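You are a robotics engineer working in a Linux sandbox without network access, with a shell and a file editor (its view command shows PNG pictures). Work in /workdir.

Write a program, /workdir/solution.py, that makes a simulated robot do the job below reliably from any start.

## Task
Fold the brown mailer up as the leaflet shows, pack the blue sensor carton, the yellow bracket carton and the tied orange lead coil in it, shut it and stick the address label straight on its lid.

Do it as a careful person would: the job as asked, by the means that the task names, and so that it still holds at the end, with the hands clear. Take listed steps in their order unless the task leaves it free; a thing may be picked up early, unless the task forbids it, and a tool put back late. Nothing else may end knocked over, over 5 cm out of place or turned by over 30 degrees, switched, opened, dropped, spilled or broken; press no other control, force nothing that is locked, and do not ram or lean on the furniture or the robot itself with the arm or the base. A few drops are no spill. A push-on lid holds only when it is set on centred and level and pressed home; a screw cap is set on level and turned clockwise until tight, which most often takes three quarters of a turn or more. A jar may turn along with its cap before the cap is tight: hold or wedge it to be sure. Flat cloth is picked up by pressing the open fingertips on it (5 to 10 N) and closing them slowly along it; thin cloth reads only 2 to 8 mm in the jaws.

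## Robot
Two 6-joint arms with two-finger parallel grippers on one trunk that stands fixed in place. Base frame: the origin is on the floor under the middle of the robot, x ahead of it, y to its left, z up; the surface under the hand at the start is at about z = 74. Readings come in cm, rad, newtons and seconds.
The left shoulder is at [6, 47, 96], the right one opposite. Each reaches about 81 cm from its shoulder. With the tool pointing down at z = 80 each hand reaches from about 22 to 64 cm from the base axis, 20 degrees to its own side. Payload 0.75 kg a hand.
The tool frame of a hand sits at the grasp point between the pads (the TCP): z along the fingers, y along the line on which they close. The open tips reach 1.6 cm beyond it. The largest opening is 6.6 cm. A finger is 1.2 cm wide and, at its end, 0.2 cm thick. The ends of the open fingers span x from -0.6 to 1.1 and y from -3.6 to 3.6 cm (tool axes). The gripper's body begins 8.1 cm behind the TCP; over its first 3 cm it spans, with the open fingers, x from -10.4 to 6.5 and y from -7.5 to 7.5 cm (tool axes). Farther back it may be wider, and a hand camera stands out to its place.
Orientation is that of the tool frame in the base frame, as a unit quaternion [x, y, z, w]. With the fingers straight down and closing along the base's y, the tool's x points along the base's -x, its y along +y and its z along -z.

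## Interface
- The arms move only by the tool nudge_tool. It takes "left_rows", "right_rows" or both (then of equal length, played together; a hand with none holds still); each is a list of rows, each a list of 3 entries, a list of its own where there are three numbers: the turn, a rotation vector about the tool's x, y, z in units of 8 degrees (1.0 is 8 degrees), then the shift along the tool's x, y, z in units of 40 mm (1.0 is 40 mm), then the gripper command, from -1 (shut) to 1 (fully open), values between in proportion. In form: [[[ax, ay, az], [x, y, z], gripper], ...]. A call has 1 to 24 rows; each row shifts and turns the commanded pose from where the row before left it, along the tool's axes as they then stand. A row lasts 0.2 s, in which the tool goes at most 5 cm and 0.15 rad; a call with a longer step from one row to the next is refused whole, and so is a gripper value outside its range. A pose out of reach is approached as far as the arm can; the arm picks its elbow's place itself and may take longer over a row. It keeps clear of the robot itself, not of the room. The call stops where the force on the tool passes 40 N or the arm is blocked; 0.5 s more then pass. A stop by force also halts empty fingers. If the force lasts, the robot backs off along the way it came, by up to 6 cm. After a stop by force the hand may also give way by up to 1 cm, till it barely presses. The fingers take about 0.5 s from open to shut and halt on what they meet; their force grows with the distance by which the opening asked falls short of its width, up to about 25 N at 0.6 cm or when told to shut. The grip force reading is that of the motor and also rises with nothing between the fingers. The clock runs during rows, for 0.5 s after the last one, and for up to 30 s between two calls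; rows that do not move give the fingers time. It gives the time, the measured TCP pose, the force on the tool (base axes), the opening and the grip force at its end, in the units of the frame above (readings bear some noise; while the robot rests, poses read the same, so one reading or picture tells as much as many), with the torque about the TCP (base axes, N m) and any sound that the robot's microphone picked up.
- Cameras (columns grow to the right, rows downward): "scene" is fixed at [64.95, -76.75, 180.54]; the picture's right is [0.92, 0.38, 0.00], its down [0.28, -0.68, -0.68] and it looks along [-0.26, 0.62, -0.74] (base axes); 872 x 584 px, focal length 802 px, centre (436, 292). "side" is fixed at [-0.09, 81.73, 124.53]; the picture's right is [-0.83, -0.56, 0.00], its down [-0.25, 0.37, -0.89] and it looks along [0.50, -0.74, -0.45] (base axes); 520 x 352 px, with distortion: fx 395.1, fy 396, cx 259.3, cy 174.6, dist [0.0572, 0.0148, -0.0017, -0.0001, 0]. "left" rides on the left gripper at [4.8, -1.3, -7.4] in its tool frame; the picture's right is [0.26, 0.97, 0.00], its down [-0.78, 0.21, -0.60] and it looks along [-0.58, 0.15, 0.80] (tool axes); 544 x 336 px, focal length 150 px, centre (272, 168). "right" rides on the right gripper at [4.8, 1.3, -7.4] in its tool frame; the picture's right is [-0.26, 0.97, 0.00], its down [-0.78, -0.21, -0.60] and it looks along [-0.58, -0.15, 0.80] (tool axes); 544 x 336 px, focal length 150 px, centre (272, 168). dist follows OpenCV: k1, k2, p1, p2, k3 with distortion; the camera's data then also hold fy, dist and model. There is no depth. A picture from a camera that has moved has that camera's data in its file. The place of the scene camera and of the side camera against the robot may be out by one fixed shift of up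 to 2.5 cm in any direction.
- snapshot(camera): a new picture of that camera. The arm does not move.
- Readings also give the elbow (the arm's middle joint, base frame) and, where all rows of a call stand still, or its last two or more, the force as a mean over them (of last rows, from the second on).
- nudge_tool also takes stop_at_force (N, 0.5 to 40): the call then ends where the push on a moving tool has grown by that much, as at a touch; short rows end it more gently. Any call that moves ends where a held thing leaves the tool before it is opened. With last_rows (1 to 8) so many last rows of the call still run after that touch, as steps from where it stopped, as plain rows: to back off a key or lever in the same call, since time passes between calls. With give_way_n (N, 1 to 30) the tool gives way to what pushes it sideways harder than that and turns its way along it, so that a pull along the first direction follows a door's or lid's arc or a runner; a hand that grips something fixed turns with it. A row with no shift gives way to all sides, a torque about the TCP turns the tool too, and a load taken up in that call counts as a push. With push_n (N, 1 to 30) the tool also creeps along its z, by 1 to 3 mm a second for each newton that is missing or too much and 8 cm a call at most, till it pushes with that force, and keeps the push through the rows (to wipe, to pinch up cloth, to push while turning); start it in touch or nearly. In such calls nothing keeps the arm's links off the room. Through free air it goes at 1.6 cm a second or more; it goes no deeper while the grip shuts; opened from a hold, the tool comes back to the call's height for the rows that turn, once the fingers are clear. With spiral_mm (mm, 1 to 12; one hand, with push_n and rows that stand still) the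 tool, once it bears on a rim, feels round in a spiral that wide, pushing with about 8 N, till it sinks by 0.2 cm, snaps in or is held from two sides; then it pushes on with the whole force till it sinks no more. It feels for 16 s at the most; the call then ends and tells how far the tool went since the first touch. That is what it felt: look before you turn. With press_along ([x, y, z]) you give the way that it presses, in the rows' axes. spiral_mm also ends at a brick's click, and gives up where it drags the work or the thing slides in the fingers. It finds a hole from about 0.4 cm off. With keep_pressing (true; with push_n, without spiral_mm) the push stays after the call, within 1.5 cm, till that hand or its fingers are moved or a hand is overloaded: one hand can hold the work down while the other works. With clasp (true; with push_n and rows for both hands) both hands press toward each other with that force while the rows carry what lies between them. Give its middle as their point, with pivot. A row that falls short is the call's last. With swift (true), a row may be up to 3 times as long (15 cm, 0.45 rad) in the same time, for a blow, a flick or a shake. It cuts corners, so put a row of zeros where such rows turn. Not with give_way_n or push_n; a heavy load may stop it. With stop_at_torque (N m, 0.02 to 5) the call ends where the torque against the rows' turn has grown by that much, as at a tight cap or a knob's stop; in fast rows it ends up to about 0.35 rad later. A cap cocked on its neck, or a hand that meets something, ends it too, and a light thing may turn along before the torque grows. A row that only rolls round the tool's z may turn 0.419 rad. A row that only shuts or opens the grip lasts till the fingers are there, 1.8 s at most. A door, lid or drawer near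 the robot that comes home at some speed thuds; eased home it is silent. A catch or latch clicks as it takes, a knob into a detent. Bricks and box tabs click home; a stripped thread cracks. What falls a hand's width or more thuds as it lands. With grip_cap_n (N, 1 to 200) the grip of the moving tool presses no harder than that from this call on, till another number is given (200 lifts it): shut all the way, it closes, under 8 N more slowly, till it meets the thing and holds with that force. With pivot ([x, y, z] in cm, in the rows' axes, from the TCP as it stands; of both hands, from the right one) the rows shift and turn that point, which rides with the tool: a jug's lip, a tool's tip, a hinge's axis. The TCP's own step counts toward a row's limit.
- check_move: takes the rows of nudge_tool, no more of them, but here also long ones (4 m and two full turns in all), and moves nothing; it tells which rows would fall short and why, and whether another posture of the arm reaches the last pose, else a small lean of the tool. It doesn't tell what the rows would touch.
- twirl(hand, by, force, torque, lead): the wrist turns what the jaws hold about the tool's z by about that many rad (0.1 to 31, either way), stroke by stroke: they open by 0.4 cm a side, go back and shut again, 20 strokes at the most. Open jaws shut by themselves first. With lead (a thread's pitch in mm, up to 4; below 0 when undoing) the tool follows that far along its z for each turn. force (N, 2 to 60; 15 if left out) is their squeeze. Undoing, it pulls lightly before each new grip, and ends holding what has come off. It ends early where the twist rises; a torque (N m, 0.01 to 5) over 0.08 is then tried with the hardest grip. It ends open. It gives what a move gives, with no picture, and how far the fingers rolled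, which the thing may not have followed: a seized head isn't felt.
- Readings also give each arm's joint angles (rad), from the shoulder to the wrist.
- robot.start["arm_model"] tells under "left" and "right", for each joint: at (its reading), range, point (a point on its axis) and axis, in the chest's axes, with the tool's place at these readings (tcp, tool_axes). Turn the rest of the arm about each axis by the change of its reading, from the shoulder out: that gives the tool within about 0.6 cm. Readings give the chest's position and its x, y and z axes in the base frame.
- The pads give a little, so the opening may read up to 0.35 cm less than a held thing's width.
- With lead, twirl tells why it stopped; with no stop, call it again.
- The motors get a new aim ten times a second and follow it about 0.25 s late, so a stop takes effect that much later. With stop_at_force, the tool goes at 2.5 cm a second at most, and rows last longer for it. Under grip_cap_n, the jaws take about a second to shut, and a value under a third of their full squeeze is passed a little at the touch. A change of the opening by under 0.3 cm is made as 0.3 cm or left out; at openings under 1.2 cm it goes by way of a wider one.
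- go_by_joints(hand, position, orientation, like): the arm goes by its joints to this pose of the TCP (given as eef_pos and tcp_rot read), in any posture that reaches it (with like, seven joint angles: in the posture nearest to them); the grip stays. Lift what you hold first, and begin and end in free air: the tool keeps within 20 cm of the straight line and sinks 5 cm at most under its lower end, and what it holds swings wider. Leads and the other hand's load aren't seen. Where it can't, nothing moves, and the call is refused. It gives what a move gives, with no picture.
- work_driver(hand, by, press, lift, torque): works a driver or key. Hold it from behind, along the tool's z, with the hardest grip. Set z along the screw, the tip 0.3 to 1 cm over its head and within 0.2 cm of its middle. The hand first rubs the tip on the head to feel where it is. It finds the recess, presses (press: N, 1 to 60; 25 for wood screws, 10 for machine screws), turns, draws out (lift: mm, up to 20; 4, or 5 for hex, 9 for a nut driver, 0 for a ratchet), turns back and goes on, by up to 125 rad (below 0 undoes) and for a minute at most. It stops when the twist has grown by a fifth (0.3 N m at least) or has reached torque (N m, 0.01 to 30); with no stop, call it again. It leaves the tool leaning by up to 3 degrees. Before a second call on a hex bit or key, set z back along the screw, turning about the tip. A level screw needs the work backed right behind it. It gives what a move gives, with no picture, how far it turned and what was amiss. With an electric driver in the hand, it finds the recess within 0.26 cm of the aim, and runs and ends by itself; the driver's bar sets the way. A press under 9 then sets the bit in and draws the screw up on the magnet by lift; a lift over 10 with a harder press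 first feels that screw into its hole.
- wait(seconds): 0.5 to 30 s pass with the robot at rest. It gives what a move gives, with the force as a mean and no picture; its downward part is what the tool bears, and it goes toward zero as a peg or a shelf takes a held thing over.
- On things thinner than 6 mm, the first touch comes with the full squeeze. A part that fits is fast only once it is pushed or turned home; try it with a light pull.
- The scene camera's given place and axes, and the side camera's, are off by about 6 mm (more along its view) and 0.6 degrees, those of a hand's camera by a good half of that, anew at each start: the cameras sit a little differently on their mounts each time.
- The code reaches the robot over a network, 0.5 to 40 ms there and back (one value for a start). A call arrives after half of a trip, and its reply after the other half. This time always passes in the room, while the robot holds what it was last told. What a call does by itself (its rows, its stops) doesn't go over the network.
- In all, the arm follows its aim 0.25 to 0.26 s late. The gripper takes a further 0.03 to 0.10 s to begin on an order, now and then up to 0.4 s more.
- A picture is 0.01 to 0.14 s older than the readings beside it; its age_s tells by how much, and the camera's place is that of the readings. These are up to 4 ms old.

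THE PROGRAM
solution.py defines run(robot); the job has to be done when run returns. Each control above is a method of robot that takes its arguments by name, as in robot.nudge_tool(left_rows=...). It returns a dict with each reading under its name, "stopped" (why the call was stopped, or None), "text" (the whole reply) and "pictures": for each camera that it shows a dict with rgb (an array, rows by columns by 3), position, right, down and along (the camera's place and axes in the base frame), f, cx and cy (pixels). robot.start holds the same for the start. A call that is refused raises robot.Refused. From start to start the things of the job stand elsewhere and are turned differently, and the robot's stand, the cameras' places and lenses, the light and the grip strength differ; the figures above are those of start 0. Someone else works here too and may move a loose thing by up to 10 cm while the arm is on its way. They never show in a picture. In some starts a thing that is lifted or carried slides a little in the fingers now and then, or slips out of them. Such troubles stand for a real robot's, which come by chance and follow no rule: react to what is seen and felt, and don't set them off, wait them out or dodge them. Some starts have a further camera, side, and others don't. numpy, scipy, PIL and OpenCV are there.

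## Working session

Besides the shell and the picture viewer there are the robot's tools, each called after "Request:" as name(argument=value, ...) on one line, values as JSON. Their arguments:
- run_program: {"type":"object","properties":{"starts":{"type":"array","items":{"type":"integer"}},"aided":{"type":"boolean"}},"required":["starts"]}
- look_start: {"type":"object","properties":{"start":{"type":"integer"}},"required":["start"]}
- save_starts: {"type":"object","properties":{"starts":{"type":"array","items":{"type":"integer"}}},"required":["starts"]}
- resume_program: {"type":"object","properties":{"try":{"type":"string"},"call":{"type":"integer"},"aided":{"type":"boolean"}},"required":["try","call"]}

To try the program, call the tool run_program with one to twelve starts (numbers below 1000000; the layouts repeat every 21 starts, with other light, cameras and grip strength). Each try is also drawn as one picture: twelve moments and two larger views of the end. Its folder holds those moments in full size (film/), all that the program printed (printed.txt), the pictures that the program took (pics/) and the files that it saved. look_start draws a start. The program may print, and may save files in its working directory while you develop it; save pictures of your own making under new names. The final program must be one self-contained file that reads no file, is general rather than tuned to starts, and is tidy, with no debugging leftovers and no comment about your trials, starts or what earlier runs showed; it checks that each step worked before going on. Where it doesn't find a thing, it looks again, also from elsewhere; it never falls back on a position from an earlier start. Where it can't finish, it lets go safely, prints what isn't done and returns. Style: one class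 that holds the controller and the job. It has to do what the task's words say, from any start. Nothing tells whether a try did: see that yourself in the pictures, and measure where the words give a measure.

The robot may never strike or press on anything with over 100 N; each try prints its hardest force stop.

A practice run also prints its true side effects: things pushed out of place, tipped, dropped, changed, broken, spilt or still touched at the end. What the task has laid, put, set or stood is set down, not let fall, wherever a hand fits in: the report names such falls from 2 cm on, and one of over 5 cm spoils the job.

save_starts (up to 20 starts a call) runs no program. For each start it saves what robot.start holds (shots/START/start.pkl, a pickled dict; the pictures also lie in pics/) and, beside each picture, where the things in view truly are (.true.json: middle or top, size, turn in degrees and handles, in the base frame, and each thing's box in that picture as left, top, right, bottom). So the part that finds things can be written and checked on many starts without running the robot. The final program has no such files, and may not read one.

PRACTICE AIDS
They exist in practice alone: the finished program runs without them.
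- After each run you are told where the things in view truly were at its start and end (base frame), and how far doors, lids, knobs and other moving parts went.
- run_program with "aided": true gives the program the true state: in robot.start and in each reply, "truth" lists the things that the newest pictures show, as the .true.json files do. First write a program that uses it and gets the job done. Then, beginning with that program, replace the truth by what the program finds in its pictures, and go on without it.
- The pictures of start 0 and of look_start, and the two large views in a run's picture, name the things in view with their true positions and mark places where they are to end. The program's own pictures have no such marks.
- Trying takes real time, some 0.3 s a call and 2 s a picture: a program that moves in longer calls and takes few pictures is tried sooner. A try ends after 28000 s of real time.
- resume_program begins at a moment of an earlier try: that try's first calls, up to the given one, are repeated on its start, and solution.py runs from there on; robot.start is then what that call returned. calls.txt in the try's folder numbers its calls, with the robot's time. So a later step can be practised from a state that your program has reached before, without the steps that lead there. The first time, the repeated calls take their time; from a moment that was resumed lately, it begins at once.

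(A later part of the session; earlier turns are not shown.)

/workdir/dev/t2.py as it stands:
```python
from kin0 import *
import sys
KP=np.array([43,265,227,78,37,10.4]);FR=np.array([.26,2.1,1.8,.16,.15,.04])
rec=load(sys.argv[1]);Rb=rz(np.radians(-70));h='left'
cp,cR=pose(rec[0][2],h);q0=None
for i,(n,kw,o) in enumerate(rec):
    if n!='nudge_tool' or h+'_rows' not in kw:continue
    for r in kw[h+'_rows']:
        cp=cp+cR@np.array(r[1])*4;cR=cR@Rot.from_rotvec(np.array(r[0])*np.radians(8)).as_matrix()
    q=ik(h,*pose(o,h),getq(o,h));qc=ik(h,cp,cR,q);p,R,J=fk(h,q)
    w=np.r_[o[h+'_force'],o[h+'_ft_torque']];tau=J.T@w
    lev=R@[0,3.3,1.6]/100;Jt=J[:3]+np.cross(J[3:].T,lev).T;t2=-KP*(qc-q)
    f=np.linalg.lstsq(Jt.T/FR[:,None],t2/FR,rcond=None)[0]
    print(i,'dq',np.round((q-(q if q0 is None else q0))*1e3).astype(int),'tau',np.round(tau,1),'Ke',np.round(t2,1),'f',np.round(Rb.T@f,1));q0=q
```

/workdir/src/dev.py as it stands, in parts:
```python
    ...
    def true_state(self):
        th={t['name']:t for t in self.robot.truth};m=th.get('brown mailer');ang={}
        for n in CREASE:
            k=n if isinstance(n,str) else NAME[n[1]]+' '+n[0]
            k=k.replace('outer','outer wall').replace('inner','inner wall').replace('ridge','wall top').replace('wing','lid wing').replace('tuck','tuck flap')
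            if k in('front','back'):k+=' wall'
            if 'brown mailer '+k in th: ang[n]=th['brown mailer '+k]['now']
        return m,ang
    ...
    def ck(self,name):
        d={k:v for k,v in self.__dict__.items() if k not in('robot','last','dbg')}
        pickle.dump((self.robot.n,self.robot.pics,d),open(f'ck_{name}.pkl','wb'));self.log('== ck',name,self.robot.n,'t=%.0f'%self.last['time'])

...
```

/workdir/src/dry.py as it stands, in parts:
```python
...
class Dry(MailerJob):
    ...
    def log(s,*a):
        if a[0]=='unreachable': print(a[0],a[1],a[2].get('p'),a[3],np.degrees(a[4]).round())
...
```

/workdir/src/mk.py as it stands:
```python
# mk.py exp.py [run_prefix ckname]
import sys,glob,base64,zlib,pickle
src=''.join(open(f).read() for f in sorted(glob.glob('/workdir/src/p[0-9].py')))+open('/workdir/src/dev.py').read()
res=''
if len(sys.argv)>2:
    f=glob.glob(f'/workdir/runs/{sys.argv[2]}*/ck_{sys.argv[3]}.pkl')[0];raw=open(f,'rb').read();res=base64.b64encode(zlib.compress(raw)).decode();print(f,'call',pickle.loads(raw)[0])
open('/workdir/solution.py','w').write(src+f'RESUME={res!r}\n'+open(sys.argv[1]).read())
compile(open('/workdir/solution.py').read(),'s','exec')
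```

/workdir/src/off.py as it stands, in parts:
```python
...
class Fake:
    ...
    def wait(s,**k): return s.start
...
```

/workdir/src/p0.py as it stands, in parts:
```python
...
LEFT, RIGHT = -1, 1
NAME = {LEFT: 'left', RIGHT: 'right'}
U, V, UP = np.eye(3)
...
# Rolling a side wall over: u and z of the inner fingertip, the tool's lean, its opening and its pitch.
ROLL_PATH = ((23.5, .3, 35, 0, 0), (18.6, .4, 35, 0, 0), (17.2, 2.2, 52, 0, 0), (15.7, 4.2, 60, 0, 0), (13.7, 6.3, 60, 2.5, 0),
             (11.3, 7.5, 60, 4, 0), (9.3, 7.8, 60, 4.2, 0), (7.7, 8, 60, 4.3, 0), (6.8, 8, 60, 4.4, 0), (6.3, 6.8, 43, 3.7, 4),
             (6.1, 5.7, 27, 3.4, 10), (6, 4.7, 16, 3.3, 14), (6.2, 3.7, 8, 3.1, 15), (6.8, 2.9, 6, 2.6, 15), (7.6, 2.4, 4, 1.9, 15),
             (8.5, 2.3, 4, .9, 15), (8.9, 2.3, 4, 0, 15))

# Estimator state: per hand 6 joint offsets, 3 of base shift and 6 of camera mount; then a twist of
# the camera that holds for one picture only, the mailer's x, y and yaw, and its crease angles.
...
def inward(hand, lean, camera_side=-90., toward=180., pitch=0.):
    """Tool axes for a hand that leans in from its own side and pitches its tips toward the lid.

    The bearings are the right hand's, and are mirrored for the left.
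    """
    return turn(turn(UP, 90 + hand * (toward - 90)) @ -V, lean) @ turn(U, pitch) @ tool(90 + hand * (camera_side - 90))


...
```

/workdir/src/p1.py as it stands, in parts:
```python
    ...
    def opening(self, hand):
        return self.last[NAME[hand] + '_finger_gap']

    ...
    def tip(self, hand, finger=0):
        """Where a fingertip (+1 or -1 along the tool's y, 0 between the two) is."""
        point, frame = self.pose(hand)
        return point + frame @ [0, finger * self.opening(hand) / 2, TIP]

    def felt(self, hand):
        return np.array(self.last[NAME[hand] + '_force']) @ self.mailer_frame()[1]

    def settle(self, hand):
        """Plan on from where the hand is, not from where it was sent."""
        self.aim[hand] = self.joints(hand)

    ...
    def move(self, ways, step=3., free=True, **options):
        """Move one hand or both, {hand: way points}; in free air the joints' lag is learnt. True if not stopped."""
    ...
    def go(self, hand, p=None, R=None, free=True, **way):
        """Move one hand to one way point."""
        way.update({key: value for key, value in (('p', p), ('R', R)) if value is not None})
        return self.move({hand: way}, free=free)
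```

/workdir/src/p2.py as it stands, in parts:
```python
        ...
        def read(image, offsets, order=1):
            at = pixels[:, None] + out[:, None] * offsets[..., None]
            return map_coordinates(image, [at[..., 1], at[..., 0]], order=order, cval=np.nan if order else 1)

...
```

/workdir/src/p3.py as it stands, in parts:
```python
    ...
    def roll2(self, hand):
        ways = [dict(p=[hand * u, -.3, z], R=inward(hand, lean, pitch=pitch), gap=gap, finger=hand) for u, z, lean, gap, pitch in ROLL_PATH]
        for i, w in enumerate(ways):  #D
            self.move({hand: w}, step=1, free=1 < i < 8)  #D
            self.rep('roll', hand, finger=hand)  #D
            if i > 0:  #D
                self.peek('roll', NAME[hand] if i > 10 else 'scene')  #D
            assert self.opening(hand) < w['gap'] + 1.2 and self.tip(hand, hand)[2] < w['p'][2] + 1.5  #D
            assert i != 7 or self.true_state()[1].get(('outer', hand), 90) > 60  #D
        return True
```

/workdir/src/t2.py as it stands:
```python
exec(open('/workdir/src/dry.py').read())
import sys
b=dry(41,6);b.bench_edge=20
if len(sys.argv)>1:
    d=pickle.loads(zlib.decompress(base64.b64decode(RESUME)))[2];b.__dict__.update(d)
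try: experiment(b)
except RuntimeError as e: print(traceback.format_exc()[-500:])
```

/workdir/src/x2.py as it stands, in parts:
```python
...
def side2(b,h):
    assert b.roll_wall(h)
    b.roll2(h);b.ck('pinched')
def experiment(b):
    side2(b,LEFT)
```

Request:
resume_program(try="039_start20", call=156, aided=true)

```text
start 20: the program ran to its end; ended at 342 s after 43 calls; force stops 0; side effects: pk box is still touched; pk box left side is still touched; pk box left inner is still touched; picture: runs/041_start20/film.png
truly, at the start (base frame, cm): brown mailer middle [31.3, 0.2, 74.1], turned -87.0 degrees; blue sensor carton middle [35.0, 38.4, 74.9], turned -115.0 degrees; brown mailer inside top [31.7, 0.3, 74.3], turned -87.0 degrees; yellow bracket carton middle [44.7, 23.5, 74.9], turned 130.0 degrees; tied orange lead coil middle [64.7, 34.0, 74.8], turned -112.0 degrees; address label middle [27.2, -33.1, 81.5], turned -118.0 degrees; brown mailer back wall middle [39.8, 0.7, 74.1], turned to -0.0 degrees (shut 90.0, open 0.0); brown mailer right back ear middle [40.3, -10.8, 74.1], turned to 0.0 degrees (shut 90.0, open 0.0); brown mailer right outer wall middle [32.0, -12.0, 74.1], turned to -0.0 degrees (shut 90.0, open 0.0); brown mailer right wall top middle [32.2, -15.2, 74.1], turned to 0.0 degrees (shut 90.0, open 0.0); brown mailer front wall middle [22.8, -0.2, 74.1], turned to 0.0 degrees (shut 90.0, open 0.0); brown mailer right front ear middle [23.5, -11.7, 74.1], turned to -0.0 degrees (shut 90.0, open 0.0); brown mailer lid middle [48.2, 1.2, 74.1], turned to -0.0 degrees (shut 90.0, open 0.0); brown mailer right inner wall middle [32.3, -18.4, 74.1], turned to 0.0 degrees (shut 90.0, open 0.0); brown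 mailer right lid wing middle [48.9, -9.1, 74.1], turned to 0.0 degrees (shut 90.0, open 0.0); brown mailer left back ear middle [39.0, 12.2, 74.1], turned to 0.0 degrees (shut 90.0, open 0.0)
truly, at the end (base frame, cm): brown mailer middle [41.3, 6.3, 74.1], turned -93.0 degrees; blue sensor carton middle [35.0, 38.4, 74.9], turned -115.0 degrees; brown mailer inside top [41.7, 6.3, 74.3], turned -93.0 degrees; yellow bracket carton middle [51.6, 23.0, 74.9], turned 124.0 degrees; tied orange lead coil middle [64.7, 34.0, 74.8], turned -112.0 degrees; address label middle [27.2, -33.1, 81.5], turned -118.0 degrees; brown mailer left wall top middle [41.8, 15.4, 80.3], turned to 27.9 degrees (shut 90.0, open 0.0); brown mailer left inner wall middle [41.7, 13.8, 78.1], turned to 119.7 degrees (shut 90.0, open 0.0); brown mailer left outer wall middle [41.8, 15.6, 77.1], turned to 89.8 degrees (shut 90.0, open 0.0); brown mailer left front ear middle [38.2, 15.5, 77.2], turned to 89.5 degrees (shut 90.0, open 0.0); brown mailer left back ear middle [45.7, 15.1, 77.4], turned to 89.4 degrees (shut 90.0, open 0.0); brown mailer right front ear middle [37.2, -2.7, 77.2], turned to 85.3 degrees (shut 90.0, open 0.0); brown mailer right back ear middle [44.6, -3.0, 77.4], turned to 87.4 degrees (shut 90.0, open 0.0); brown mailer front wall middle [35.2, 6.6, 77.0], turned to 81.9 degrees (shut 90.0, open 0.0); brown mailer right outer wall middle [40.6, -6.0, 74.1], turned to -0.0 degrees (shut 90.0, open 0.0); brown mailer back wall middle [47.6, 5.9, 77.0], turned to 75.9 degrees (shut 90.0, open 0.0)
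truly, parts that move: brown mailer back wall turns from 90 (shut) to 0 (open) degrees: -0 at the start, -0 to 75.9 on the way, 75.9 at the end; brown mailer right back ear turns from 90 (shut) to 0 (open) degrees: 0 at the start, 0 to 87.6 on the way, 87.4 at the end; brown mailer right outer wall turns from 90 (shut) to 0 (open) degrees: -0 at the start, -3.5 to -0 on the way, -0 at the end; brown mailer right wall top turns from 90 (shut) to 0 (open) degrees: 0 at the start, 0 to 1.3 on the way, 1 at the end; brown mailer front wall turns from 90 (shut) to 0 (open) degrees: 0 at the start, 0 to 82.4 on the way, 81.9 at the end; brown mailer right front ear turns from 90 (shut) to 0 (open) degrees: -0 at the start, -0 to 85.5 on the way, 85.3 at the end; brown mailer lid turns from 90 (shut) to 0 (open) degrees: -0 at the start, -0 to -0 on the way, 0 at the end; brown mailer right inner wall turns from 90 (shut) to 0 (open) degrees: 0 at the start, 0 to 1.2 on the way, 1.1 at the end
```

```bash
cd /workdir; ./L | cut -c1-150 | sed 's/ fearR=8[0-9]//; s/ bearR=8[0-9]//' | tail -n +12
```

```text
 #168 pic35 poked TRUE [41.2, 6.7] -92.0  front=82 back=75 fearL=80 innerL=29
== ck lifted 168 t=325
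  169 t=326 roll l tip [-23.5  -0.2   0.4] err [-0.   0.1  0.1] F [ 1. -1.  2.] gap 0.0 25.4
  170 t=328 roll l tip [-20.1   0.3   0.2] err [-1.5  0.5 -0.2] F [-10.  -6.   6.] gap 0.0 25.5
 #171 pic36 roll TRUE [41.2, 6.4] -93.0  front=82 back=75 fearL=80 innerL=24
  172 t=329 roll l tip [-17.5   0.2   2.1] err [-0.3  0.4 -0.1] F [-2. -1.  2.] gap 0.0 25.2
 #173 pic37 roll TRUE [41.3, 6.3] -93.0  front=82 back=75 fearL=80 outerL=3 ridgeL=5 innerL=43
  174 t=330 roll l tip [-15.8  -0.    4.2] err [-0.1  0.3 -0. ] F [-2. -3.  1.] gap 0.0 25.6
 #175 pic38 roll TRUE [41.3, 6.3] -93.0  front=82 back=75 fearL=80 bearL=85 outerL=17 ridgeL=7 innerL=46
  176 t=332 roll l tip [-13.8   0.3   6.6] err [-0.1  0.6  0.3] F [-2.  1. -3.] gap 2.5 0.1
 #177 pic39 roll TRUE [41.3, 6.3] -93.0  front=82 back=75 fearL=80 bearL=85 outerL=38 ridgeL=7 innerL=46
  178 t=333 roll l tip [-11.3  -0.    7.7] err [0.  0.3 0.2] F [-1. -0. -3.] gap 3.95 0.2
 #179 pic40 roll TRUE [41.3, 6.3] -93.0  front=82 back=75 fearL=82 bearL=85 outerL=57 ridgeL=8 innerL=46
  180 t=334 roll l tip [-9.2  0.   8.1] err [0.  0.4 0.2] F [-2. -1. -1.] gap 4.24 0.1
 #181 pic41 roll TRUE [41.3, 6.3] -93.0  front=82 back=75 fearL=86 bearL=85 outerL=72 ridgeL=8 innerL=47
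  182 t=335 roll l tip [-7.9 -0.   8.1] err [-0.2  0.3  0.1] F [-2. -2.  3.] gap 4.26 0.0
 #183 pic42 roll TRUE [41.3, 6.3] -93.0  front=82 back=75 fearL=88 bearL=86 outerL=81 ridgeL=8 innerL=46
  184 t=335 roll l tip [-6.8 -0.2  8. ] err [-0.   0.1  0.1] F [-2. -3.  3.] gap 4.26 0.8
 #185 pic43 roll TRUE [41.3, 6.3] -93.0  front=82 back=75 fearL=89 bearL=89 outerL=89 ridgeL=7 innerL=44
  186 t=336 roll l tip [-6.2 -0.2  7.1] err [0.1 0.1 0.3] F [-2. -1.  1.] gap 3.72 1.1
 #187 pic44 roll TRUE [41.3, 6.3] -93.0  front=82 back=75 fearL=90 bearL=91 outerL=90 ridgeL=13 innerL=62
  188 t=338 roll l tip [-6.1 -0.2  6.1] err [-0.   0.1  0.4] F [-1.  1.  0.] gap 3.43 0.4
 #189 pic45 roll TRUE [41.3, 6.3] -93.0  front=82 back=75 fearL=90 bearL=91 outerL=90 ridgeL=14 innerL=90
  190 t=338 roll l tip [-5.7 -0.7  4.8] err [ 0.2 -0.3  0.1] F [-2. -1.  5.] gap 3.43 1.0
 #191 pic46 roll TRUE [41.3, 6.3] -93.0  front=82 back=75 fearL=89 bearL=89 outerL=88 ridgeL=11 innerL=115
  192 t=339 roll l tip [-5.6 -0.6  4. ] err [ 0.5 -0.2  0.3] F [-1. -2.  6.] gap 3.17 1.4
 #193 pic47 roll TRUE [41.3, 6.3] -93.0  front=82 back=75 fearL=90 bearL=90 outerL=90 ridgeL=12 innerL=124
  194 t=340 roll l tip [-5.9 -0.6  3.8] err [ 0.8 -0.3  0.9] F [ 0. -7. 13.] gap 2.76 11.1
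 #195 pic48 roll TRUE [41.3, 6.3] -93.0  front=82 back=75 fearL=90 bearL=90 outerL=90 ridgeL=17 innerL=124
  196 t=341 roll l tip [-6.1 -0.5  3.7] err [ 1.1 -0.2  1.2] F [-0. -8. 19.] gap 2.47 30.8
 #197 pic49 roll TRUE [41.3, 6.3] -93.0  front=82 back=76 fearL=90 bearL=90 outerL=90 ridgeL=23 innerL=122
  198 t=342 roll l tip [-6.3 -0.6  3.7] err [ 1.5 -0.3  1.3] F [ 4. -4. 18.] gap 2.34 27.0
 #199 pic50 roll TRUE [41.3, 6.3] -93.0  front=82 back=76 fearL=90 bearL=89 outerL=90 ridgeL=28 innerL=120
EXC File "solution.py", line 813, in experiment File "solution.py", line 811, in side2 File "solution.py", line 721, in roll2 AssertionError
end t=342 calls 199
```

```bash
cd /workdir/src; python3 - <<'EOF'
s=open('p0.py').read()
a=s.index("ROLL_PATH = ");b=s.index("# Estimator state")
s=s[:a]+'''ROLL_PATH = ((23, .6, 40, 0, 0), (20, .8, 43, 0, 0), (18.3, 1.9, 52, 0, 0), (17, 2.5, 58, 0, 0), (15.5, 4, 60, 0, 0), (13.5, 6.1, 60, 2, 0),
             (11.2, 7.2, 60, 3, 0), (9.3, 7.5, 60, 3.3, 0), (8.3, 7.4, 65, 3.2, 0), (7.7, 6.7, 60, 3, 0), (7.1, 6, 50, 3, 3), (6.6, 5.4, 35, 3.1, 8),
             (6.2, 4.6, 20, 3.2, 13), (6.2, 3.6, 10, 3.1, 15), (6.8, 2.8, 6, 2.6, 15), (7.6, 2.4, 4, 1.9, 15),
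             (8.5, 2.3, 4, .9, 15), (8.9, 2.3, 4, 0, 15))

'''+s[b:]
open('p0.py','w').write(s)
s=open('p3.py').read()
s=s.replace("free=1 < i < 8","free=2 < i < 8").replace("if i > 0:  #D","if i in (1, 3) or i > 6:  #D").replace("if i > 10 else","if i > 12 else")
open('p3.py','w').write(s)
s=open('x2.py').read()
s=s.replace("def experiment(b):\n    side2(b,LEFT)","def experiment(b):\n    b.roll2(LEFT)")
open('x2.py','w').write(s)
EOF
python3 mk.py x2.py 041 lifted; python3 t2.py r
cat > /workdir/L <<'EOF'
#!/bin/bash
d=$(ls -d /workdir/runs/* | tail -1); echo $d; cat $d/log.txt | cut -c1-${1:-170}
EOF
```

```text
/workdir/runs/041_start20/ck_lifted.pkl call 168
roll2:717<experiment:813 {'l rail table': 0.5}
```

Request:
resume_program(try="041_start20", call=168)

```text
start 20: the program ran to its end; ended at 343 s after 29 calls; force stops 0; side effects: pk box is still touched; pk box left side is still touched; pk box left inner is still touched; picture: runs/042_start20/film.png
truly, at the start (base frame, cm): brown mailer middle [31.3, 0.2, 74.1], turned -87.0 degrees; blue sensor carton middle [35.0, 38.4, 74.9], turned -115.0 degrees; brown mailer inside top [31.7, 0.3, 74.3], turned -87.0 degrees; yellow bracket carton middle [44.7, 23.5, 74.9], turned 130.0 degrees; tied orange lead coil middle [64.7, 34.0, 74.8], turned -112.0 degrees; address label middle [27.2, -33.1, 81.5], turned -118.0 degrees; brown mailer back wall middle [39.8, 0.7, 74.1], turned to -0.0 degrees (shut 90.0, open 0.0); brown mailer right back ear middle [40.3, -10.8, 74.1], turned to 0.0 degrees (shut 90.0, open 0.0); brown mailer right outer wall middle [32.0, -12.0, 74.1], turned to -0.0 degrees (shut 90.0, open 0.0); brown mailer right wall top middle [32.2, -15.2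, 74.1], turned to 0.0 degrees (shut 90.0, open 0.0); brown mailer front wall middle [22.8, -0.2, 74.1], turned to 0.0 degrees (shut 90.0, open 0.0); brown mailer right front ear middle [23.5, -11.7, 74.1], turned to -0.0 degrees (shut 90.0, open 0.0); brown mailer lid middle [48.2, 1.2, 74.1], turned to -0.0 degrees (shut 90.0, open 0.0); brown mailer right inner wall middle [32.3, -18.4, 74.1], turned to 0.0 degrees (shut 90.0, open 0.0); brown mailer right lid wing middle [48.9, -9.1, 74.1], turned to 0.0 degrees (shut 90.0, open 0.0); brown mailer left back ear middle [39.0, 12.2, 74.1], turned to 0.0 degrees (shut 90.0, open 0.0)
truly, at the end (base frame, cm): brown mailer middle [41.1, 6.6, 74.1], turned -92.0 degrees; blue sensor carton middle [35.0, 38.4, 74.9], turned -115.0 degrees; brown mailer inside top [41.5, 6.6, 74.3], turned -92.0 degrees; yellow bracket carton middle [51.6, 23.0, 74.9], turned 124.0 degrees; tied orange lead coil middle [64.7, 34.0, 74.8], turned -112.0 degrees; address label middle [27.2, -33.1, 81.5], turned -118.0 degrees; brown mailer left wall top middle [41.5, 15.8, 80.3], turned to 29.1 degrees (shut 90.0, open 0.0); brown mailer left inner wall middle [41.4, 14.1, 78.1], turned to 118.5 degrees (shut 90.0, open 0.0); brown mailer left outer wall middle [41.5, 16.0, 77.1], turned to 89.7 degrees (shut 90.0, open 0.0); brown mailer left front ear middle [37.9, 15.8, 77.2], turned to 89.5 degrees (shut 90.0, open 0.0); brown mailer left back ear middle [45.4, 15.5, 77.4], turned to 89.4 degrees (shut 90.0, open 0.0); brown mailer right front ear middle [37.2, -2.4, 77.2], turned to 85.4 degrees (shut 90.0, open 0.0); brown mailer right back ear middle [44.7, -2.6, 77.4], turned to 87.5 degrees (shut 90.0, open 0.0); brown mailer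 front wall middle [35.1, 6.8, 77.0], turned to 81.6 degrees (shut 90.0, open 0.0); brown mailer right outer wall middle [40.7, -5.6, 74.1], turned to -0.0 degrees (shut 90.0, open 0.0); brown mailer back wall middle [47.5, 6.4, 77.0], turned to 75.7 degrees (shut 90.0, open 0.0)
truly, parts that move: brown mailer back wall turns from 90 (shut) to 0 (open) degrees: -0 at the start, -0 to 75.7 on the way, 75.7 at the end; brown mailer right back ear turns from 90 (shut) to 0 (open) degrees: 0 at the start, 0 to 87.6 on the way, 87.5 at the end; brown mailer right outer wall turns from 90 (shut) to 0 (open) degrees: -0 at the start, -0 to -0 on the way, -0 at the end; brown mailer right wall top turns from 90 (shut) to 0 (open) degrees: 0 at the start, 0 to 1.1 on the way, 1.1 at the end; brown mailer front wall turns from 90 (shut) to 0 (open) degrees: 0 at the start, 0 to 82.4 on the way, 81.6 at the end; brown mailer right front ear turns from 90 (shut) to 0 (open) degrees: -0 at the start, -0 to 85.4 on the way, 85.4 at the end; brown mailer lid turns from 90 (shut) to 0 (open) degrees: -0 at the start, -0 to -0 on the way, 0 at the end; brown mailer right inner wall turns from 90 (shut) to 0 (open) degrees: 0 at the start, 0 to 1.1 on the way, 1.1 at the end
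```

```bash
cd /workdir; ./L | sed 's/ fearR=8[0-9]//; s/ bearR=8[0-9]//'
```

```text
/workdir/runs/042_start20
  169 t=326 roll l tip [-23.1  -0.    0.9] err [-0.1  0.3  0.3] F [1. 0. 1.] gap 0.0 25.6
  170 t=328 roll l tip [-20.2  -0.    0.8] err [-0.2  0.3 -0. ] F [-2. -3.  3.] gap 0.0 25.7
  172 t=329 roll l tip [-18.5   0.1   1.9] err [-0.2  0.3 -0. ] F [-2. -4.  3.] gap 0.0 25.8
  173 t=330 roll l tip [-17.2   0.    2.2] err [-0.2  0.3 -0.2] F [-1. -3.  3.] gap 0.0 25.8
  175 t=331 roll l tip [-15.9   0.2   4.1] err [-0.4  0.5  0.1] F [-3.  3. -4.] gap 0.0 25.3
  176 t=332 roll l tip [-13.5  -0.1   6.3] err [-0.   0.2  0.2] F [-2.  3. -3.] gap 1.98 0.0
  177 t=333 roll l tip [-11.1  -0.1   7.4] err [0.1 0.2 0.2] F [-2. -1. -2.] gap 2.96 0.4
  178 t=334 roll l tip [-9.1 -0.2  7.7] err [0.2 0.1 0.2] F [-2. -4.  4.] gap 3.3 1.5
  180 t=335 roll l tip [-8.2 -0.2  7.7] err [0.1 0.1 0.2] F [-2. -3.  4.] gap 3.3 1.6
  182 t=336 roll l tip [-7.6 -0.2  7.3] err [0.1 0.1 0.5] F [-1. -2.  2.] gap 3.07 1.9
  184 t=338 roll l tip [-7.2 -0.1  6.5] err [0.  0.2 0.6] F [-0.  2.  3.] gap 2.76 2.6
  186 t=339 roll l tip [-6.6 -0.   5.8] err [0.  0.3 0.4] F [-1. -0.  1.] gap 3.07 0.5
  188 t=340 roll l tip [-6.2 -0.4  4.7] err [ 0.  -0.1  0.1] F [-2. -1.  5.] gap 3.07 1.0
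  190 t=341 roll l tip [-6.  -0.4  3.9] err [ 0.2 -0.1  0.3] F [-2. -2.  6.] gap 3.07 1.2
  192 t=342 roll l tip [-6.2 -0.4  3.7] err [ 0.5 -0.1  0.9] F [-4. -5. 16.] gap 2.76 9.1
  194 t=342 roll l tip [-6.4 -0.4  3.6] err [ 0.8 -0.1  1.1] F [-2. -8. 18.] gap 2.5 30.8
  196 t=343 roll l tip [-6.5 -0.3  3.6] err [ 1.2 -0.1  1.2] F [ 2. -3. 19.] gap 2.39 28.0
EXC File "solution.py", line 813, in experiment File "solution.py", line 721, in roll2 AssertionError
end t=343 calls 197
```

Request:
resume_program(try="041_start20", call=168, aided=true)

```text
start 20: the program ran to its end; ended at 344 s after 29 calls; force stops 0; side effects: pk box is still touched; pk box left side is still touched; pk box left inner is still touched; picture: runs/043_start20/film.png
truly, at the start (base frame, cm): brown mailer middle [31.3, 0.2, 74.1], turned -87.0 degrees; blue sensor carton middle [35.0, 38.4, 74.9], turned -115.0 degrees; brown mailer inside top [31.7, 0.3, 74.3], turned -87.0 degrees; yellow bracket carton middle [44.7, 23.5, 74.9], turned 130.0 degrees; tied orange lead coil middle [64.7, 34.0, 74.8], turned -112.0 degrees; address label middle [27.2, -33.1, 81.5], turned -118.0 degrees; brown mailer back wall middle [39.8, 0.7, 74.1], turned to -0.0 degrees (shut 90.0, open 0.0); brown mailer right back ear middle [40.3, -10.8, 74.1], turned to 0.0 degrees (shut 90.0, open 0.0); brown mailer right outer wall middle [32.0, -12.0, 74.1], turned to -0.0 degrees (shut 90.0, open 0.0); brown mailer right wall top middle [32.2, -15.2, 74.1], turned to 0.0 degrees (shut 90.0, open 0.0); brown mailer front wall middle [22.8, -0.2, 74.1], turned to 0.0 degrees (shut 90.0, open 0.0); brown mailer right front ear middle [23.5, -11.7, 74.1], turned to -0.0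 degrees (shut 90.0, open 0.0); brown mailer lid middle [48.2, 1.2, 74.1], turned to -0.0 degrees (shut 90.0, open 0.0); brown mailer right inner wall middle [32.3, -18.4, 74.1], turned to 0.0 degrees (shut 90.0, open 0.0); brown mailer right lid wing middle [48.9, -9.1, 74.1], turned to 0.0 degrees (shut 90.0, open 0.0); brown mailer left back ear middle [39.0, 12.2, 74.1], turned to 0.0 degrees (shut 90.0, open 0.0)
truly, at the end (base frame, cm): brown mailer middle [41.1, 6.6, 74.1], turned -92.0 degrees; blue sensor carton middle [35.0, 38.4, 74.9], turned -115.0 degrees; brown mailer inside top [41.5, 6.6, 74.3], turned -92.0 degrees; yellow bracket carton middle [51.6, 23.0, 74.9], turned 124.0 degrees; tied orange lead coil middle [64.7, 34.0, 74.8], turned -112.0 degrees; address label middle [27.2, -33.1, 81.5], turned -118.0 degrees; brown mailer left inner wall middle [41.4, 14.2, 78.1], turned to 117.5 degrees (shut 90.0, open 0.0); brown mailer left wall top middle [41.5, 15.8, 80.3], turned to 31.9 degrees (shut 90.0, open 0.0); brown mailer left outer wall middle [41.5, 16.0, 77.1], turned to 89.6 degrees (shut 90.0, open 0.0); brown mailer left front ear middle [37.9, 15.8, 77.2], turned to 89.5 degrees (shut 90.0, open 0.0); brown mailer left back ear middle [45.3, 15.5, 77.4], turned to 89.4 degrees (shut 90.0, open 0.0); brown mailer right front ear middle [37.2, -2.4, 77.2], turned to 85.4 degrees (shut 90.0, open 0.0); brown mailer right back ear middle [44.7, -2.6, 77.4], turned to 87.5 degrees (shut 90.0, open 0.0); brown mailer front wall middle [35.1, 6.8, 77.0], turned to 81.6 degrees (shut 90.0, open 0.0); brown mailer right outer wall middle [40.7, -5.6, 74.1], turned to -0.0 degrees (shut 90.0, open 0.0); brown mailer back wall middle [47.5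, 6.4, 77.0], turned to 76.0 degrees (shut 90.0, open 0.0)
truly, parts that move: brown mailer back wall turns from 90 (shut) to 0 (open) degrees: -0 at the start, -0 to 76 on the way, 76 at the end; brown mailer right back ear turns from 90 (shut) to 0 (open) degrees: 0 at the start, 0 to 87.6 on the way, 87.5 at the end; brown mailer right outer wall turns from 90 (shut) to 0 (open) degrees: -0 at the start, -0 to -0 on the way, -0 at the end; brown mailer right wall top turns from 90 (shut) to 0 (open) degrees: 0 at the start, 0 to 1.1 on the way, 1.1 at the end; brown mailer front wall turns from 90 (shut) to 0 (open) degrees: 0 at the start, 0 to 82.4 on the way, 81.6 at the end; brown mailer right front ear turns from 90 (shut) to 0 (open) degrees: -0 at the start, -0 to 85.4 on the way, 85.4 at the end; brown mailer lid turns from 90 (shut) to 0 (open) degrees: -0 at the start, -0 to -0 on the way, 0 at the end; brown mailer right inner wall turns from 90 (shut) to 0 (open) degrees: 0 at the start, 0 to 0 on the way, 0 at the end
```

```bash
cd /workdir; ./L | sed 's/ fearR=8[0-9]//; s/ bearR=8[0-9]//; s/TRUE.*front=8[0-9]//' | tail -n +9;  python3 sheet.py last left 3 1.0 100,0,480,300
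```

```text
  176 t=332 roll l tip [-13.5   0.    6.4] err [-0.   0.3  0.3] F [-2.  4. -4.] gap 1.98 0.0
  177 t=333 roll l tip [-11.1  -0.2   7.3] err [0.1 0.1 0.2] F [-2. -2. -2.] gap 2.96 0.4
  178 t=334 roll l tip [-9.  -0.2  7.6] err [0.3 0.1 0.1] F [-2. -4.  5.] gap 3.3 1.6
 #179 pic38 roll  back=75 fearL=87 bearL=85 outerL=77 ridgeL=8 innerL=49
  180 t=335 roll l tip [-8.3 -0.2  7.6] err [-0.   0.1  0.2] F [-2. -3.  4.] gap 3.3 1.2
 #181 pic39 roll  back=75 fearL=88 bearL=87 outerL=83 ridgeL=8 innerL=50
  182 t=336 roll l tip [-7.7 -0.2  7.2] err [0.  0.1 0.5] F [-2. -2.  2.] gap 3.07 2.0
 #183 pic40 roll  back=75 fearL=89 bearL=89 outerL=88 ridgeL=9 innerL=55
  184 t=337 roll l tip [-7.  -0.2  6.6] err [0.1 0.2 0.6] F [-0.  1.  2.] gap 3.04 1.2
 #185 pic41 roll  back=75 fearL=98 bearL=94 outerL=91 ridgeL=16 innerL=69
  186 t=338 roll l tip [-6.6 -0.   5.7] err [-0.   0.3  0.3] F [-2. -0.  1.] gap 3.02 0.5
 #187 pic42 roll  back=75 fearL=100 bearL=95 outerL=92 ridgeL=16 innerL=98
  188 t=340 roll l tip [-6.1 -0.3  4.7] err [ 0.  -0.   0.1] F [-2. -2.  4.] gap 3.33 0.3
 #189 pic43 roll  back=75 fearL=89 bearL=89 outerL=89 ridgeL=13 innerL=115
  190 t=341 roll l tip [-6.  -0.4  3.9] err [ 0.3 -0.1  0.3] F [-1. -2.  6.] gap 3.07 0.9
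 #191 pic44 roll  back=75 fearL=90 bearL=90 outerL=90 ridgeL=14 innerL=123
  192 t=342 roll l tip [-6.2 -0.4  3.6] err [ 0.5 -0.1  0.8] F [-2. -5. 14.] gap 2.76 10.7
 #193 pic45 roll  back=75 fearL=90 bearL=90 outerL=90 ridgeL=23 innerL=120
  194 t=343 roll l tip [-6.5 -0.4  3.5] err [ 0.8 -0.1  1. ] F [ 0. -7. 18.] gap 2.42 28.9
 #195 pic46 roll  back=76 fearL=90 bearL=89 outerL=90 ridgeL=30 innerL=119
  196 t=344 roll l tip [-6.6 -0.3  3.5] err [ 1.2 -0.1  1.1] F [ 3. -3. 19.] gap 2.34 26.7
 #197 pic47 roll  back=76 fearL=90 bearL=89 outerL=90 ridgeL=32 innerL=118
EXC File "solution.py", line 813, in experiment File "solution.py", line 721, in roll2 AssertionError
end t=344 calls 197
/workdir/runs/043_start20 4
```

View /workdir/v/s.png

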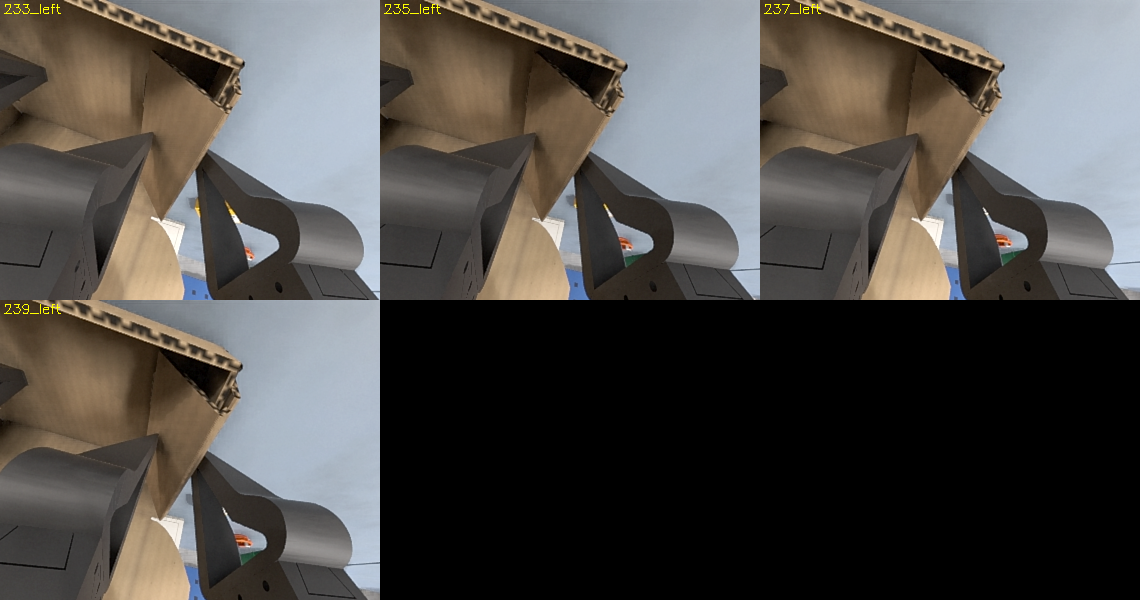

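```bash
cd /workdir/src; cat > x6.py <<'EOF'
def way(hand,u,z,lean,gap,pitch): return dict(p=[hand*u,-.3,z],R=inward(hand,lean,pitch=pitch),gap=gap,finger=hand)
def st(b,hand,*ws,cam='scene',free=False):
    b.move({hand:[way(hand,*w) for w in ws]},step=1,free=free)
    b.robot.snapshot(camera=cam);m,a=b.true_state()
    b.log(b.robot.n,ws[-1][:2],'tip',b.tip(hand,hand).round(1),'Fz %.0f gap %.1f %.0f'%(b.felt(hand)[2],b.opening(hand),b.last[NAME[hand]+'_finger_force']),m['centre'][:2],m['tilt'],'ORI',[round(a.get((k,hand),-99)) for k in('outer','ridge','inner')],'ears',[round(a.get((k,hand),-99)) for k in('front ear','back ear')],'walls',[round(a.get(k,-99)) for k in('front','back')])
def experiment(b):
    h=LEFT;P=ROLL_PATH
    st(b,h,*P[:9])
    for k in range(4):
        st(b,h,*P[9:12]);st(b,h,*P[12:14]);st(b,h,*P[14:16])
        if b.opening(h)<2.1:break
        b.last=b.robot.wait(seconds=2);b.settle(h)
        st(b,h,(5.6,4.6,20,3.8,13),(6,6.5,40,3.8,8),(7.4,7.3,60,3.4,3))
    st(b,h,P[16]);st(b,h,P[17],cam='left')
EOF
python3 mk.py x6.py 041 lifted
```

```text
/workdir/runs/041_start20/ck_lifted.pkl call 168
```

Request:
resume_program(try="041_start20", call=168, aided=true)

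```text
start 20: the program ran to its end; ended at 357 s after 31 calls; force stops 0; side effects: pk box is still touched; pk box left side is still touched; pk box left inner is still touched; picture: runs/044_start20/film.png
truly, at the start (base frame, cm): brown mailer middle [31.3, 0.2, 74.1], turned -87.0 degrees; blue sensor carton middle [35.0, 38.4, 74.9], turned -115.0 degrees; brown mailer inside top [31.7, 0.3, 74.3], turned -87.0 degrees; yellow bracket carton middle [44.7, 23.5, 74.9], turned 130.0 degrees; tied orange lead coil middle [64.7, 34.0, 74.8], turned -112.0 degrees; address label middle [27.2, -33.1, 81.5], turned -118.0 degrees; brown mailer back wall middle [39.8, 0.7, 74.1], turned to -0.0 degrees (shut 90.0, open 0.0); brown mailer right back ear middle [40.3, -10.8, 74.1], turned to 0.0 degrees (shut 90.0, open 0.0); brown mailer right outer wall middle [32.0, -12.0, 74.1], turned to -0.0 degrees (shut 90.0, open 0.0); brown mailer right wall top middle [32.2, -15.2, 74.1], turned to 0.0 degrees (shut 90.0, open 0.0); brown mailer front wall middle [22.8, -0.2, 74.1], turned to 0.0 degrees (shut 90.0, open 0.0); brown mailer right front ear middle [23.5, -11.7, 74.1], turned to -0.0 degrees (shut 90.0, open 0.0); brown mailer lid middle [48.2, 1.2, 74.1], turned to -0.0 degrees (shut 90.0, open 0.0); brown mailer right inner wall middle [32.3, -18.4, 74.1], turned to 0.0 degrees (shut 90.0, open 0.0); brown mailer right lid wing middle [48.9, -9.1, 74.1], turned to 0.0 degrees (shut 90.0, open 0.0); brown mailer left back ear middle [39.0, 12.2, 74.1], turned to 0.0 degrees (shut 90.0, open 0.0)
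truly, at the end (base frame, cm): brown mailer middle [41.2, 6.6, 74.2], turned -92.0 degrees; blue sensor carton middle [35.0, 38.4, 74.9], turned -115.0 degrees; brown mailer inside top [41.6, 6.6, 74.3], turned -92.0 degrees; yellow bracket carton middle [51.6, 23.0, 74.9], turned 124.0 degrees; tied orange lead coil middle [64.7, 34.0, 74.8], turned -112.0 degrees; address label middle [27.2, -33.1, 81.5], turned -118.0 degrees; brown mailer left inner wall middle [41.4, 15.3, 77.5], turned to 123.3 degrees (shut 90.0, open 0.0); brown mailer left outer wall middle [41.5, 15.9, 77.1], turned to 90.5 degrees (shut 90.0, open 0.0); brown mailer left wall top middle [41.5, 15.6, 80.2], turned to 54.9 degrees (shut 90.0, open 0.0); brown mailer left front ear middle [37.9, 15.7, 77.2], turned to 90.0 degrees (shut 90.0, open 0.0); brown mailer left back ear middle [45.1, 15.5, 77.3], turned to 90.0 degrees (shut 90.0, open 0.0); brown mailer right front ear middle [37.3, -2.4, 77.3], turned to 85.4 degrees (shut 90.0, open 0.0); brown mailer right back ear middle [44.5, -2.6, 77.4], turned to 87.5 degrees (shut 90.0, open 0.0); brown mailer front wall middle [35.1, 6.8, 77.0], turned to 81.9 degrees (shut 90.0, open 0.0); brown mailer right outer wall middle [40.7, -5.6, 74.2], turned to -1.3 degrees (shut 90.0, open 0.0); brown mailer back wall middle [47.3, 6.4, 77.1], turned to 80.4 degrees (shut 90.0, open 0.0)
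truly, parts that move: brown mailer back wall turns from 90 (shut) to 0 (open) degrees: -0 at the start, -0 to 80.4 on the way, 80.4 at the end; brown mailer right back ear turns from 90 (shut) to 0 (open) degrees: 0 at the start, 0 to 87.6 on the way, 87.5 at the end; brown mailer right outer wall turns from 90 (shut) to 0 (open) degrees: -0 at the start, -1.3 to -0 on the way, -1.3 at the end; brown mailer right wall top turns from 90 (shut) to 0 (open) degrees: 0 at the start, 0 to 1.1 on the way, 1.1 at the end; brown mailer front wall turns from 90 (shut) to 0 (open) degrees: 0 at the start, 0 to 82.4 on the way, 81.9 at the end; brown mailer right front ear turns from 90 (shut) to 0 (open) degrees: -0 at the start, -0 to 85.4 on the way, 85.4 at the end; brown mailer lid turns from 90 (shut) to 0 (open) degrees: -0 at the start, -0 to -0 on the way, -0 at the end; brown mailer right inner wall turns from 90 (shut) to 0 (open) degrees: 0 at the start, 0 to 0 on the way, 0 at the end
```

```bash
cd /workdir; ./L
```

```text
/workdir/runs/044_start20
171 (8.3, 7.4) tip [-8.5  0.2  7.6] Fz 5 gap 3.3 2 [41.1, 6.6] 0 ORI [79, 9, 54] ears [87, 86] walls [82, 75]
173 (6.6, 5.4) tip [-6.7  0.3  5.9] Fz 2 gap 3.1 1 [41.1, 6.6] 0 ORI [90, 13, 97] ears [91, 91] walls [82, 75]
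175 (6.2, 3.6) tip [-6.   0.1  4. ] Fz 7 gap 3.1 1 [41.1, 6.6] 0 ORI [90, 12, 124] ears [90, 90] walls [82, 75]
177 (7.6, 2.4) tip [-6.4  0.1  3.6] Fz 16 gap 2.5 32 [41.1, 6.6] 0 ORI [90, 23, 121] ears [90, 90] walls [82, 75]
180 (7.4, 7.3) tip [-7.8 -0.   6.8] Fz 2 gap 3.3 0 [41.1, 6.6] 0 ORI [84, 14, 73] ears [88, 88] walls [82, 76]
182 (6.6, 5.4) tip [-6.8 -0.   5.6] Fz -0 gap 3.0 0 [41.1, 6.6] 0 ORI [88, 20, 99] ears [89, 89] walls [82, 76]
184 (6.2, 3.6) tip [-6.2 -0.2  3.5] Fz 4 gap 3.0 1 [41.1, 6.6] 0 ORI [90, 24, 120] ears [90, 89] walls [82, 77]
186 (7.6, 2.4) tip [-6.7 -0.1  3.2] Fz 14 gap 2.2 18 [41.1, 6.6] 0 ORI [90, 30, 123] ears [90, 90] walls [82, 77]
189 (7.4, 7.3) tip [-7.7 -0.1  6.9] Fz 3 gap 3.2 0 [41.1, 6.6] 0 ORI [85, 16, 71] ears [88, 88] walls [82, 79]
191 (6.6, 5.4) tip [-6.7 -0.2  5.5] Fz 0 gap 3.0 0 [41.1, 6.6] 0 ORI [87, 22, 99] ears [89, 89] walls [82, 79]
193 (6.2, 3.6) tip [-6.3 -0.2  3.6] Fz 3 gap 3.3 1 [41.1, 6.6] 0 ORI [89, 26, 119] ears [89, 89] walls [82, 80]
!!! stopped in row 2 (left hand): the held thing left the tool; the commanded pose is now the measured one []
195 (7.6, 2.4) tip [-7.1 -0.2  2.9] Fz 1 gap 1.8 3 [41.1, 6.6] 0 ORI [90, 39, 123] ears [90, 90] walls [82, 80]
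197 (8.5, 2.3) tip [-7.6 -0.1  2.7] Fz 11 gap 1.2 19 [41.1, 6.6] 0 ORI [90, 48, 124] ears [90, 90] walls [82, 80]
199 (8.9, 2.3) tip [-8.  -0.1  2.7] Fz 6 gap 0.9 30 [41.2, 6.6] 0 ORI [90, 55, 123] ears [90, 90] walls [82, 80]
end t=357 calls 199
```

```bash
cd /workdir/src; python3 - <<'EOF'
s=open('x6.py').read()
s=s[:s.index('def experiment')]+'''def experiment(b):
    h=LEFT;P=ROLL_PATH
    st(b,h,*P[:5],(13.5,6.1,58,0,0),(11.2,7.2,55,0,0),(9.3,7.6,55,0,0),(8,7.5,55,0,0))
    st(b,h,(7.2,7,55,0,0),(6.9,6.4,55,0,0))
    for f in (10,20,30):
        b.move({h:dict(F=-f*UP-2*h*U,rows=3)},free=False);b.last=b.robot.wait(seconds=1);st(b,h,(6.9,6.4,55,0,0))
    b.last=b.robot.wait(seconds=4)
    b.settle(h);b.go(h,F=[0,0,0],rows=2,free=False)
    st(b,h,(7.5,7.5,55,0,0),(11,7.8,58,0,0),(13,6.6,60,0,0));b.ck('pressed')
    st(b,h,*P[5:9]);st(b,h,*P[9:12]);st(b,h,*P[12:14]);st(b,h,*P[14:16])
    st(b,h,P[16]);st(b,h,P[17],cam='left')
'''
open('x6.py','w').write(s)
EOF
python3 mk.py x6.py 041 lifted
```

```text
/workdir/runs/041_start20/ck_lifted.pkl call 168
```

Request:
resume_program(try="041_start20", call=168, aided=true)

```text
start 20: the program ran to its end; ended at 358 s after 33 calls; force stops 0; side effects: pk box is still touched; pk box left side is still touched; pk box left inner is still touched; picture: runs/045_start20/film.png
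truly, at the start (base frame, cm): brown mailer middle [31.3, 0.2, 74.1], turned -87.0 degrees; blue sensor carton middle [35.0, 38.4, 74.9], turned -115.0 degrees; brown mailer inside top [31.7, 0.3, 74.3], turned -87.0 degrees; yellow bracket carton middle [44.7, 23.5, 74.9], turned 130.0 degrees; tied orange lead coil middle [64.7, 34.0, 74.8], turned -112.0 degrees; address label middle [27.2, -33.1, 81.5], turned -118.0 degrees; brown mailer back wall middle [39.8, 0.7, 74.1], turned to -0.0 degrees (shut 90.0, open 0.0); brown mailer right back ear middle [40.3, -10.8, 74.1], turned to 0.0 degrees (shut 90.0, open 0.0); brown mailer right outer wall middle [32.0, -12.0, 74.1], turned to -0.0 degrees (shut 90.0, open 0.0); brown mailer right wall top middle [32.2, -15.2, 74.1], turned to 0.0 degrees (shut 90.0, open 0.0); brown mailer front wall middle [22.8, -0.2, 74.1], turned to 0.0 degrees (shut 90.0, open 0.0); brown mailer right front ear middle [23.5, -11.7, 74.1], turned to -0.0 degrees (shut 90.0, open 0.0); brown mailer lid middle [48.2, 1.2, 74.1], turned to -0.0 degrees (shut 90.0, open 0.0); brown mailer right inner wall middle [32.3, -18.4, 74.1], turned to 0.0 degrees (shut 90.0, open 0.0); brown mailer right lid wing middle [48.9, -9.1, 74.1], turned to 0.0 degrees (shut 90.0, open 0.0); brown mailer left back ear middle [39.0, 12.2, 74.1], turned to 0.0 degrees (shut 90.0, open 0.0)
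truly, at the end (base frame, cm): brown mailer middle [41.1, 6.5, 74.1], turned -92.0 degrees; blue sensor carton middle [35.0, 38.4, 74.9], turned -115.0 degrees; brown mailer inside top [41.5, 6.5, 74.3], turned -92.0 degrees; yellow bracket carton middle [51.6, 23.0, 74.9], turned 124.0 degrees; tied orange lead coil middle [64.7, 34.0, 74.8], turned -112.0 degrees; address label middle [27.2, -33.1, 81.5], turned -118.0 degrees; brown mailer left wall top middle [41.5, 15.6, 80.2], turned to 45.6 degrees (shut 90.0, open 0.0); brown mailer left inner wall middle [41.5, 14.3, 77.8], turned to 112.8 degrees (shut 90.0, open 0.0); brown mailer left outer wall middle [41.6, 15.8, 77.1], turned to 89.4 degrees (shut 90.0, open 0.0); brown mailer left front ear middle [37.9, 15.6, 77.3], turned to 89.4 degrees (shut 90.0, open 0.0); brown mailer left back ear middle [45.4, 15.3, 77.4], turned to 89.3 degrees (shut 90.0, open 0.0); brown mailer right front ear middle [37.1, -2.5, 77.3], turned to 85.4 degrees (shut 90.0, open 0.0); brown mailer right back ear middle [44.6, -2.8, 77.4], turned to 87.5 degrees (shut 90.0, open 0.0); brown mailer front wall middle [35.1, 6.7, 77.0], turned to 81.4 degrees (shut 90.0, open 0.0); brown mailer right outer wall middle [40.6, -5.8, 74.1], turned to -0.0 degrees (shut 90.0, open 0.0); brown mailer back wall middle [47.4, 6.2, 77.0], turned to 77.3 degrees (shut 90.0, open 0.0)
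truly, parts that move: brown mailer back wall turns from 90 (shut) to 0 (open) degrees: -0 at the start, -0 to 77.3 on the way, 77.3 at the end; brown mailer right back ear turns from 90 (shut) to 0 (open) degrees: 0 at the start, 0 to 87.6 on the way, 87.5 at the end; brown mailer right outer wall turns from 90 (shut) to 0 (open) degrees: -0 at the start, -0 to -0 on the way, -0 at the end; brown mailer right wall top turns from 90 (shut) to 0 (open) degrees: 0 at the start, 0 to 1.1 on the way, 1.1 at the end; brown mailer front wall turns from 90 (shut) to 0 (open) degrees: 0 at the start, 0 to 82.4 on the way, 81.4 at the end; brown mailer right front ear turns from 90 (shut) to 0 (open) degrees: -0 at the start, -0 to 85.4 on the way, 85.4 at the end; brown mailer lid turns from 90 (shut) to 0 (open) degrees: -0 at the start, -0 to -0 on the way, -0 at the end; brown mailer right inner wall turns from 90 (shut) to 0 (open) degrees: 0 at the start, 0 to 0 on the way, 0 at the end
```

```bash
cd /workdir; ./L
```

```text
/workdir/runs/045_start20
171 (8, 7.5) tip [-8.1  0.1  7.6] Fz 6 gap 0.0 26 [41.1, 6.6] 0 ORI [84, 8, 49] ears [88, 88] walls [82, 75]
173 (6.9, 6.4) tip [-6.9  0.2  6.7] Fz 6 gap 0.0 26 [41.1, 6.6] 0 ORI [90, 15, 72] ears [90, 91] walls [82, 75]
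177 (6.9, 6.4) tip [-6.9  0.1  6.2] Fz 9 gap 0.0 26 [41.1, 6.6] 0 ORI [90, 15, 90] ears [90, 90] walls [82, 75]
181 (6.9, 6.4) tip [-6.9  0.1  6.1] Fz 21 gap 0.0 26 [41.1, 6.6] 0 ORI [90, 16, 91] ears [89, 89] walls [82, 75]
185 (6.9, 6.4) tip [-6.8  0.1  5.8] Fz 32 gap 0.0 26 [41.1, 6.6] 0 ORI [87, 58, 62] ears [89, 88] walls [82, 75]
189 (13, 6.6) tip [-12.9  -0.1   6.5] Fz 2 gap 0.0 26 [41.1, 6.6] 0 ORI [49, 33, 52] ears [80, 85] walls [82, 76]
== ck pressed 189 t=350
191 (8.3, 7.4) tip [-8.5  0.1  7.2] Fz 2 gap 3.3 0 [41.2, 6.5] 0 ORI [76, 33, 52] ears [86, 85] walls [81, 76]
193 (6.6, 5.4) tip [-6.9 -0.   5.6] Fz -0 gap 3.0 1 [41.1, 6.5] 0 ORI [87, 49, 71] ears [89, 88] walls [81, 76]
195 (6.2, 3.6) tip [-6.1 -0.1  3.7] Fz 5 gap 3.1 1 [41.1, 6.5] 0 ORI [88, 49, 94] ears [89, 89] walls [81, 76]
197 (7.6, 2.4) tip [-6.7 -0.1  3.4] Fz 16 gap 2.1 14 [41.1, 6.5] 0 ORI [89, 47, 108] ears [89, 89] walls [81, 77]
199 (8.5, 2.3) tip [-6.9 -0.1  3.4] Fz 16 gap 1.9 26 [41.1, 6.5] 0 ORI [89, 46, 112] ears [89, 89] walls [81, 77]
201 (8.9, 2.3) tip [-7.  -0.1  3.4] Fz 14 gap 1.9 25 [41.1, 6.5] 0 ORI [89, 46, 113] ears [89, 89] walls [81, 77]
end t=358 calls 201
```

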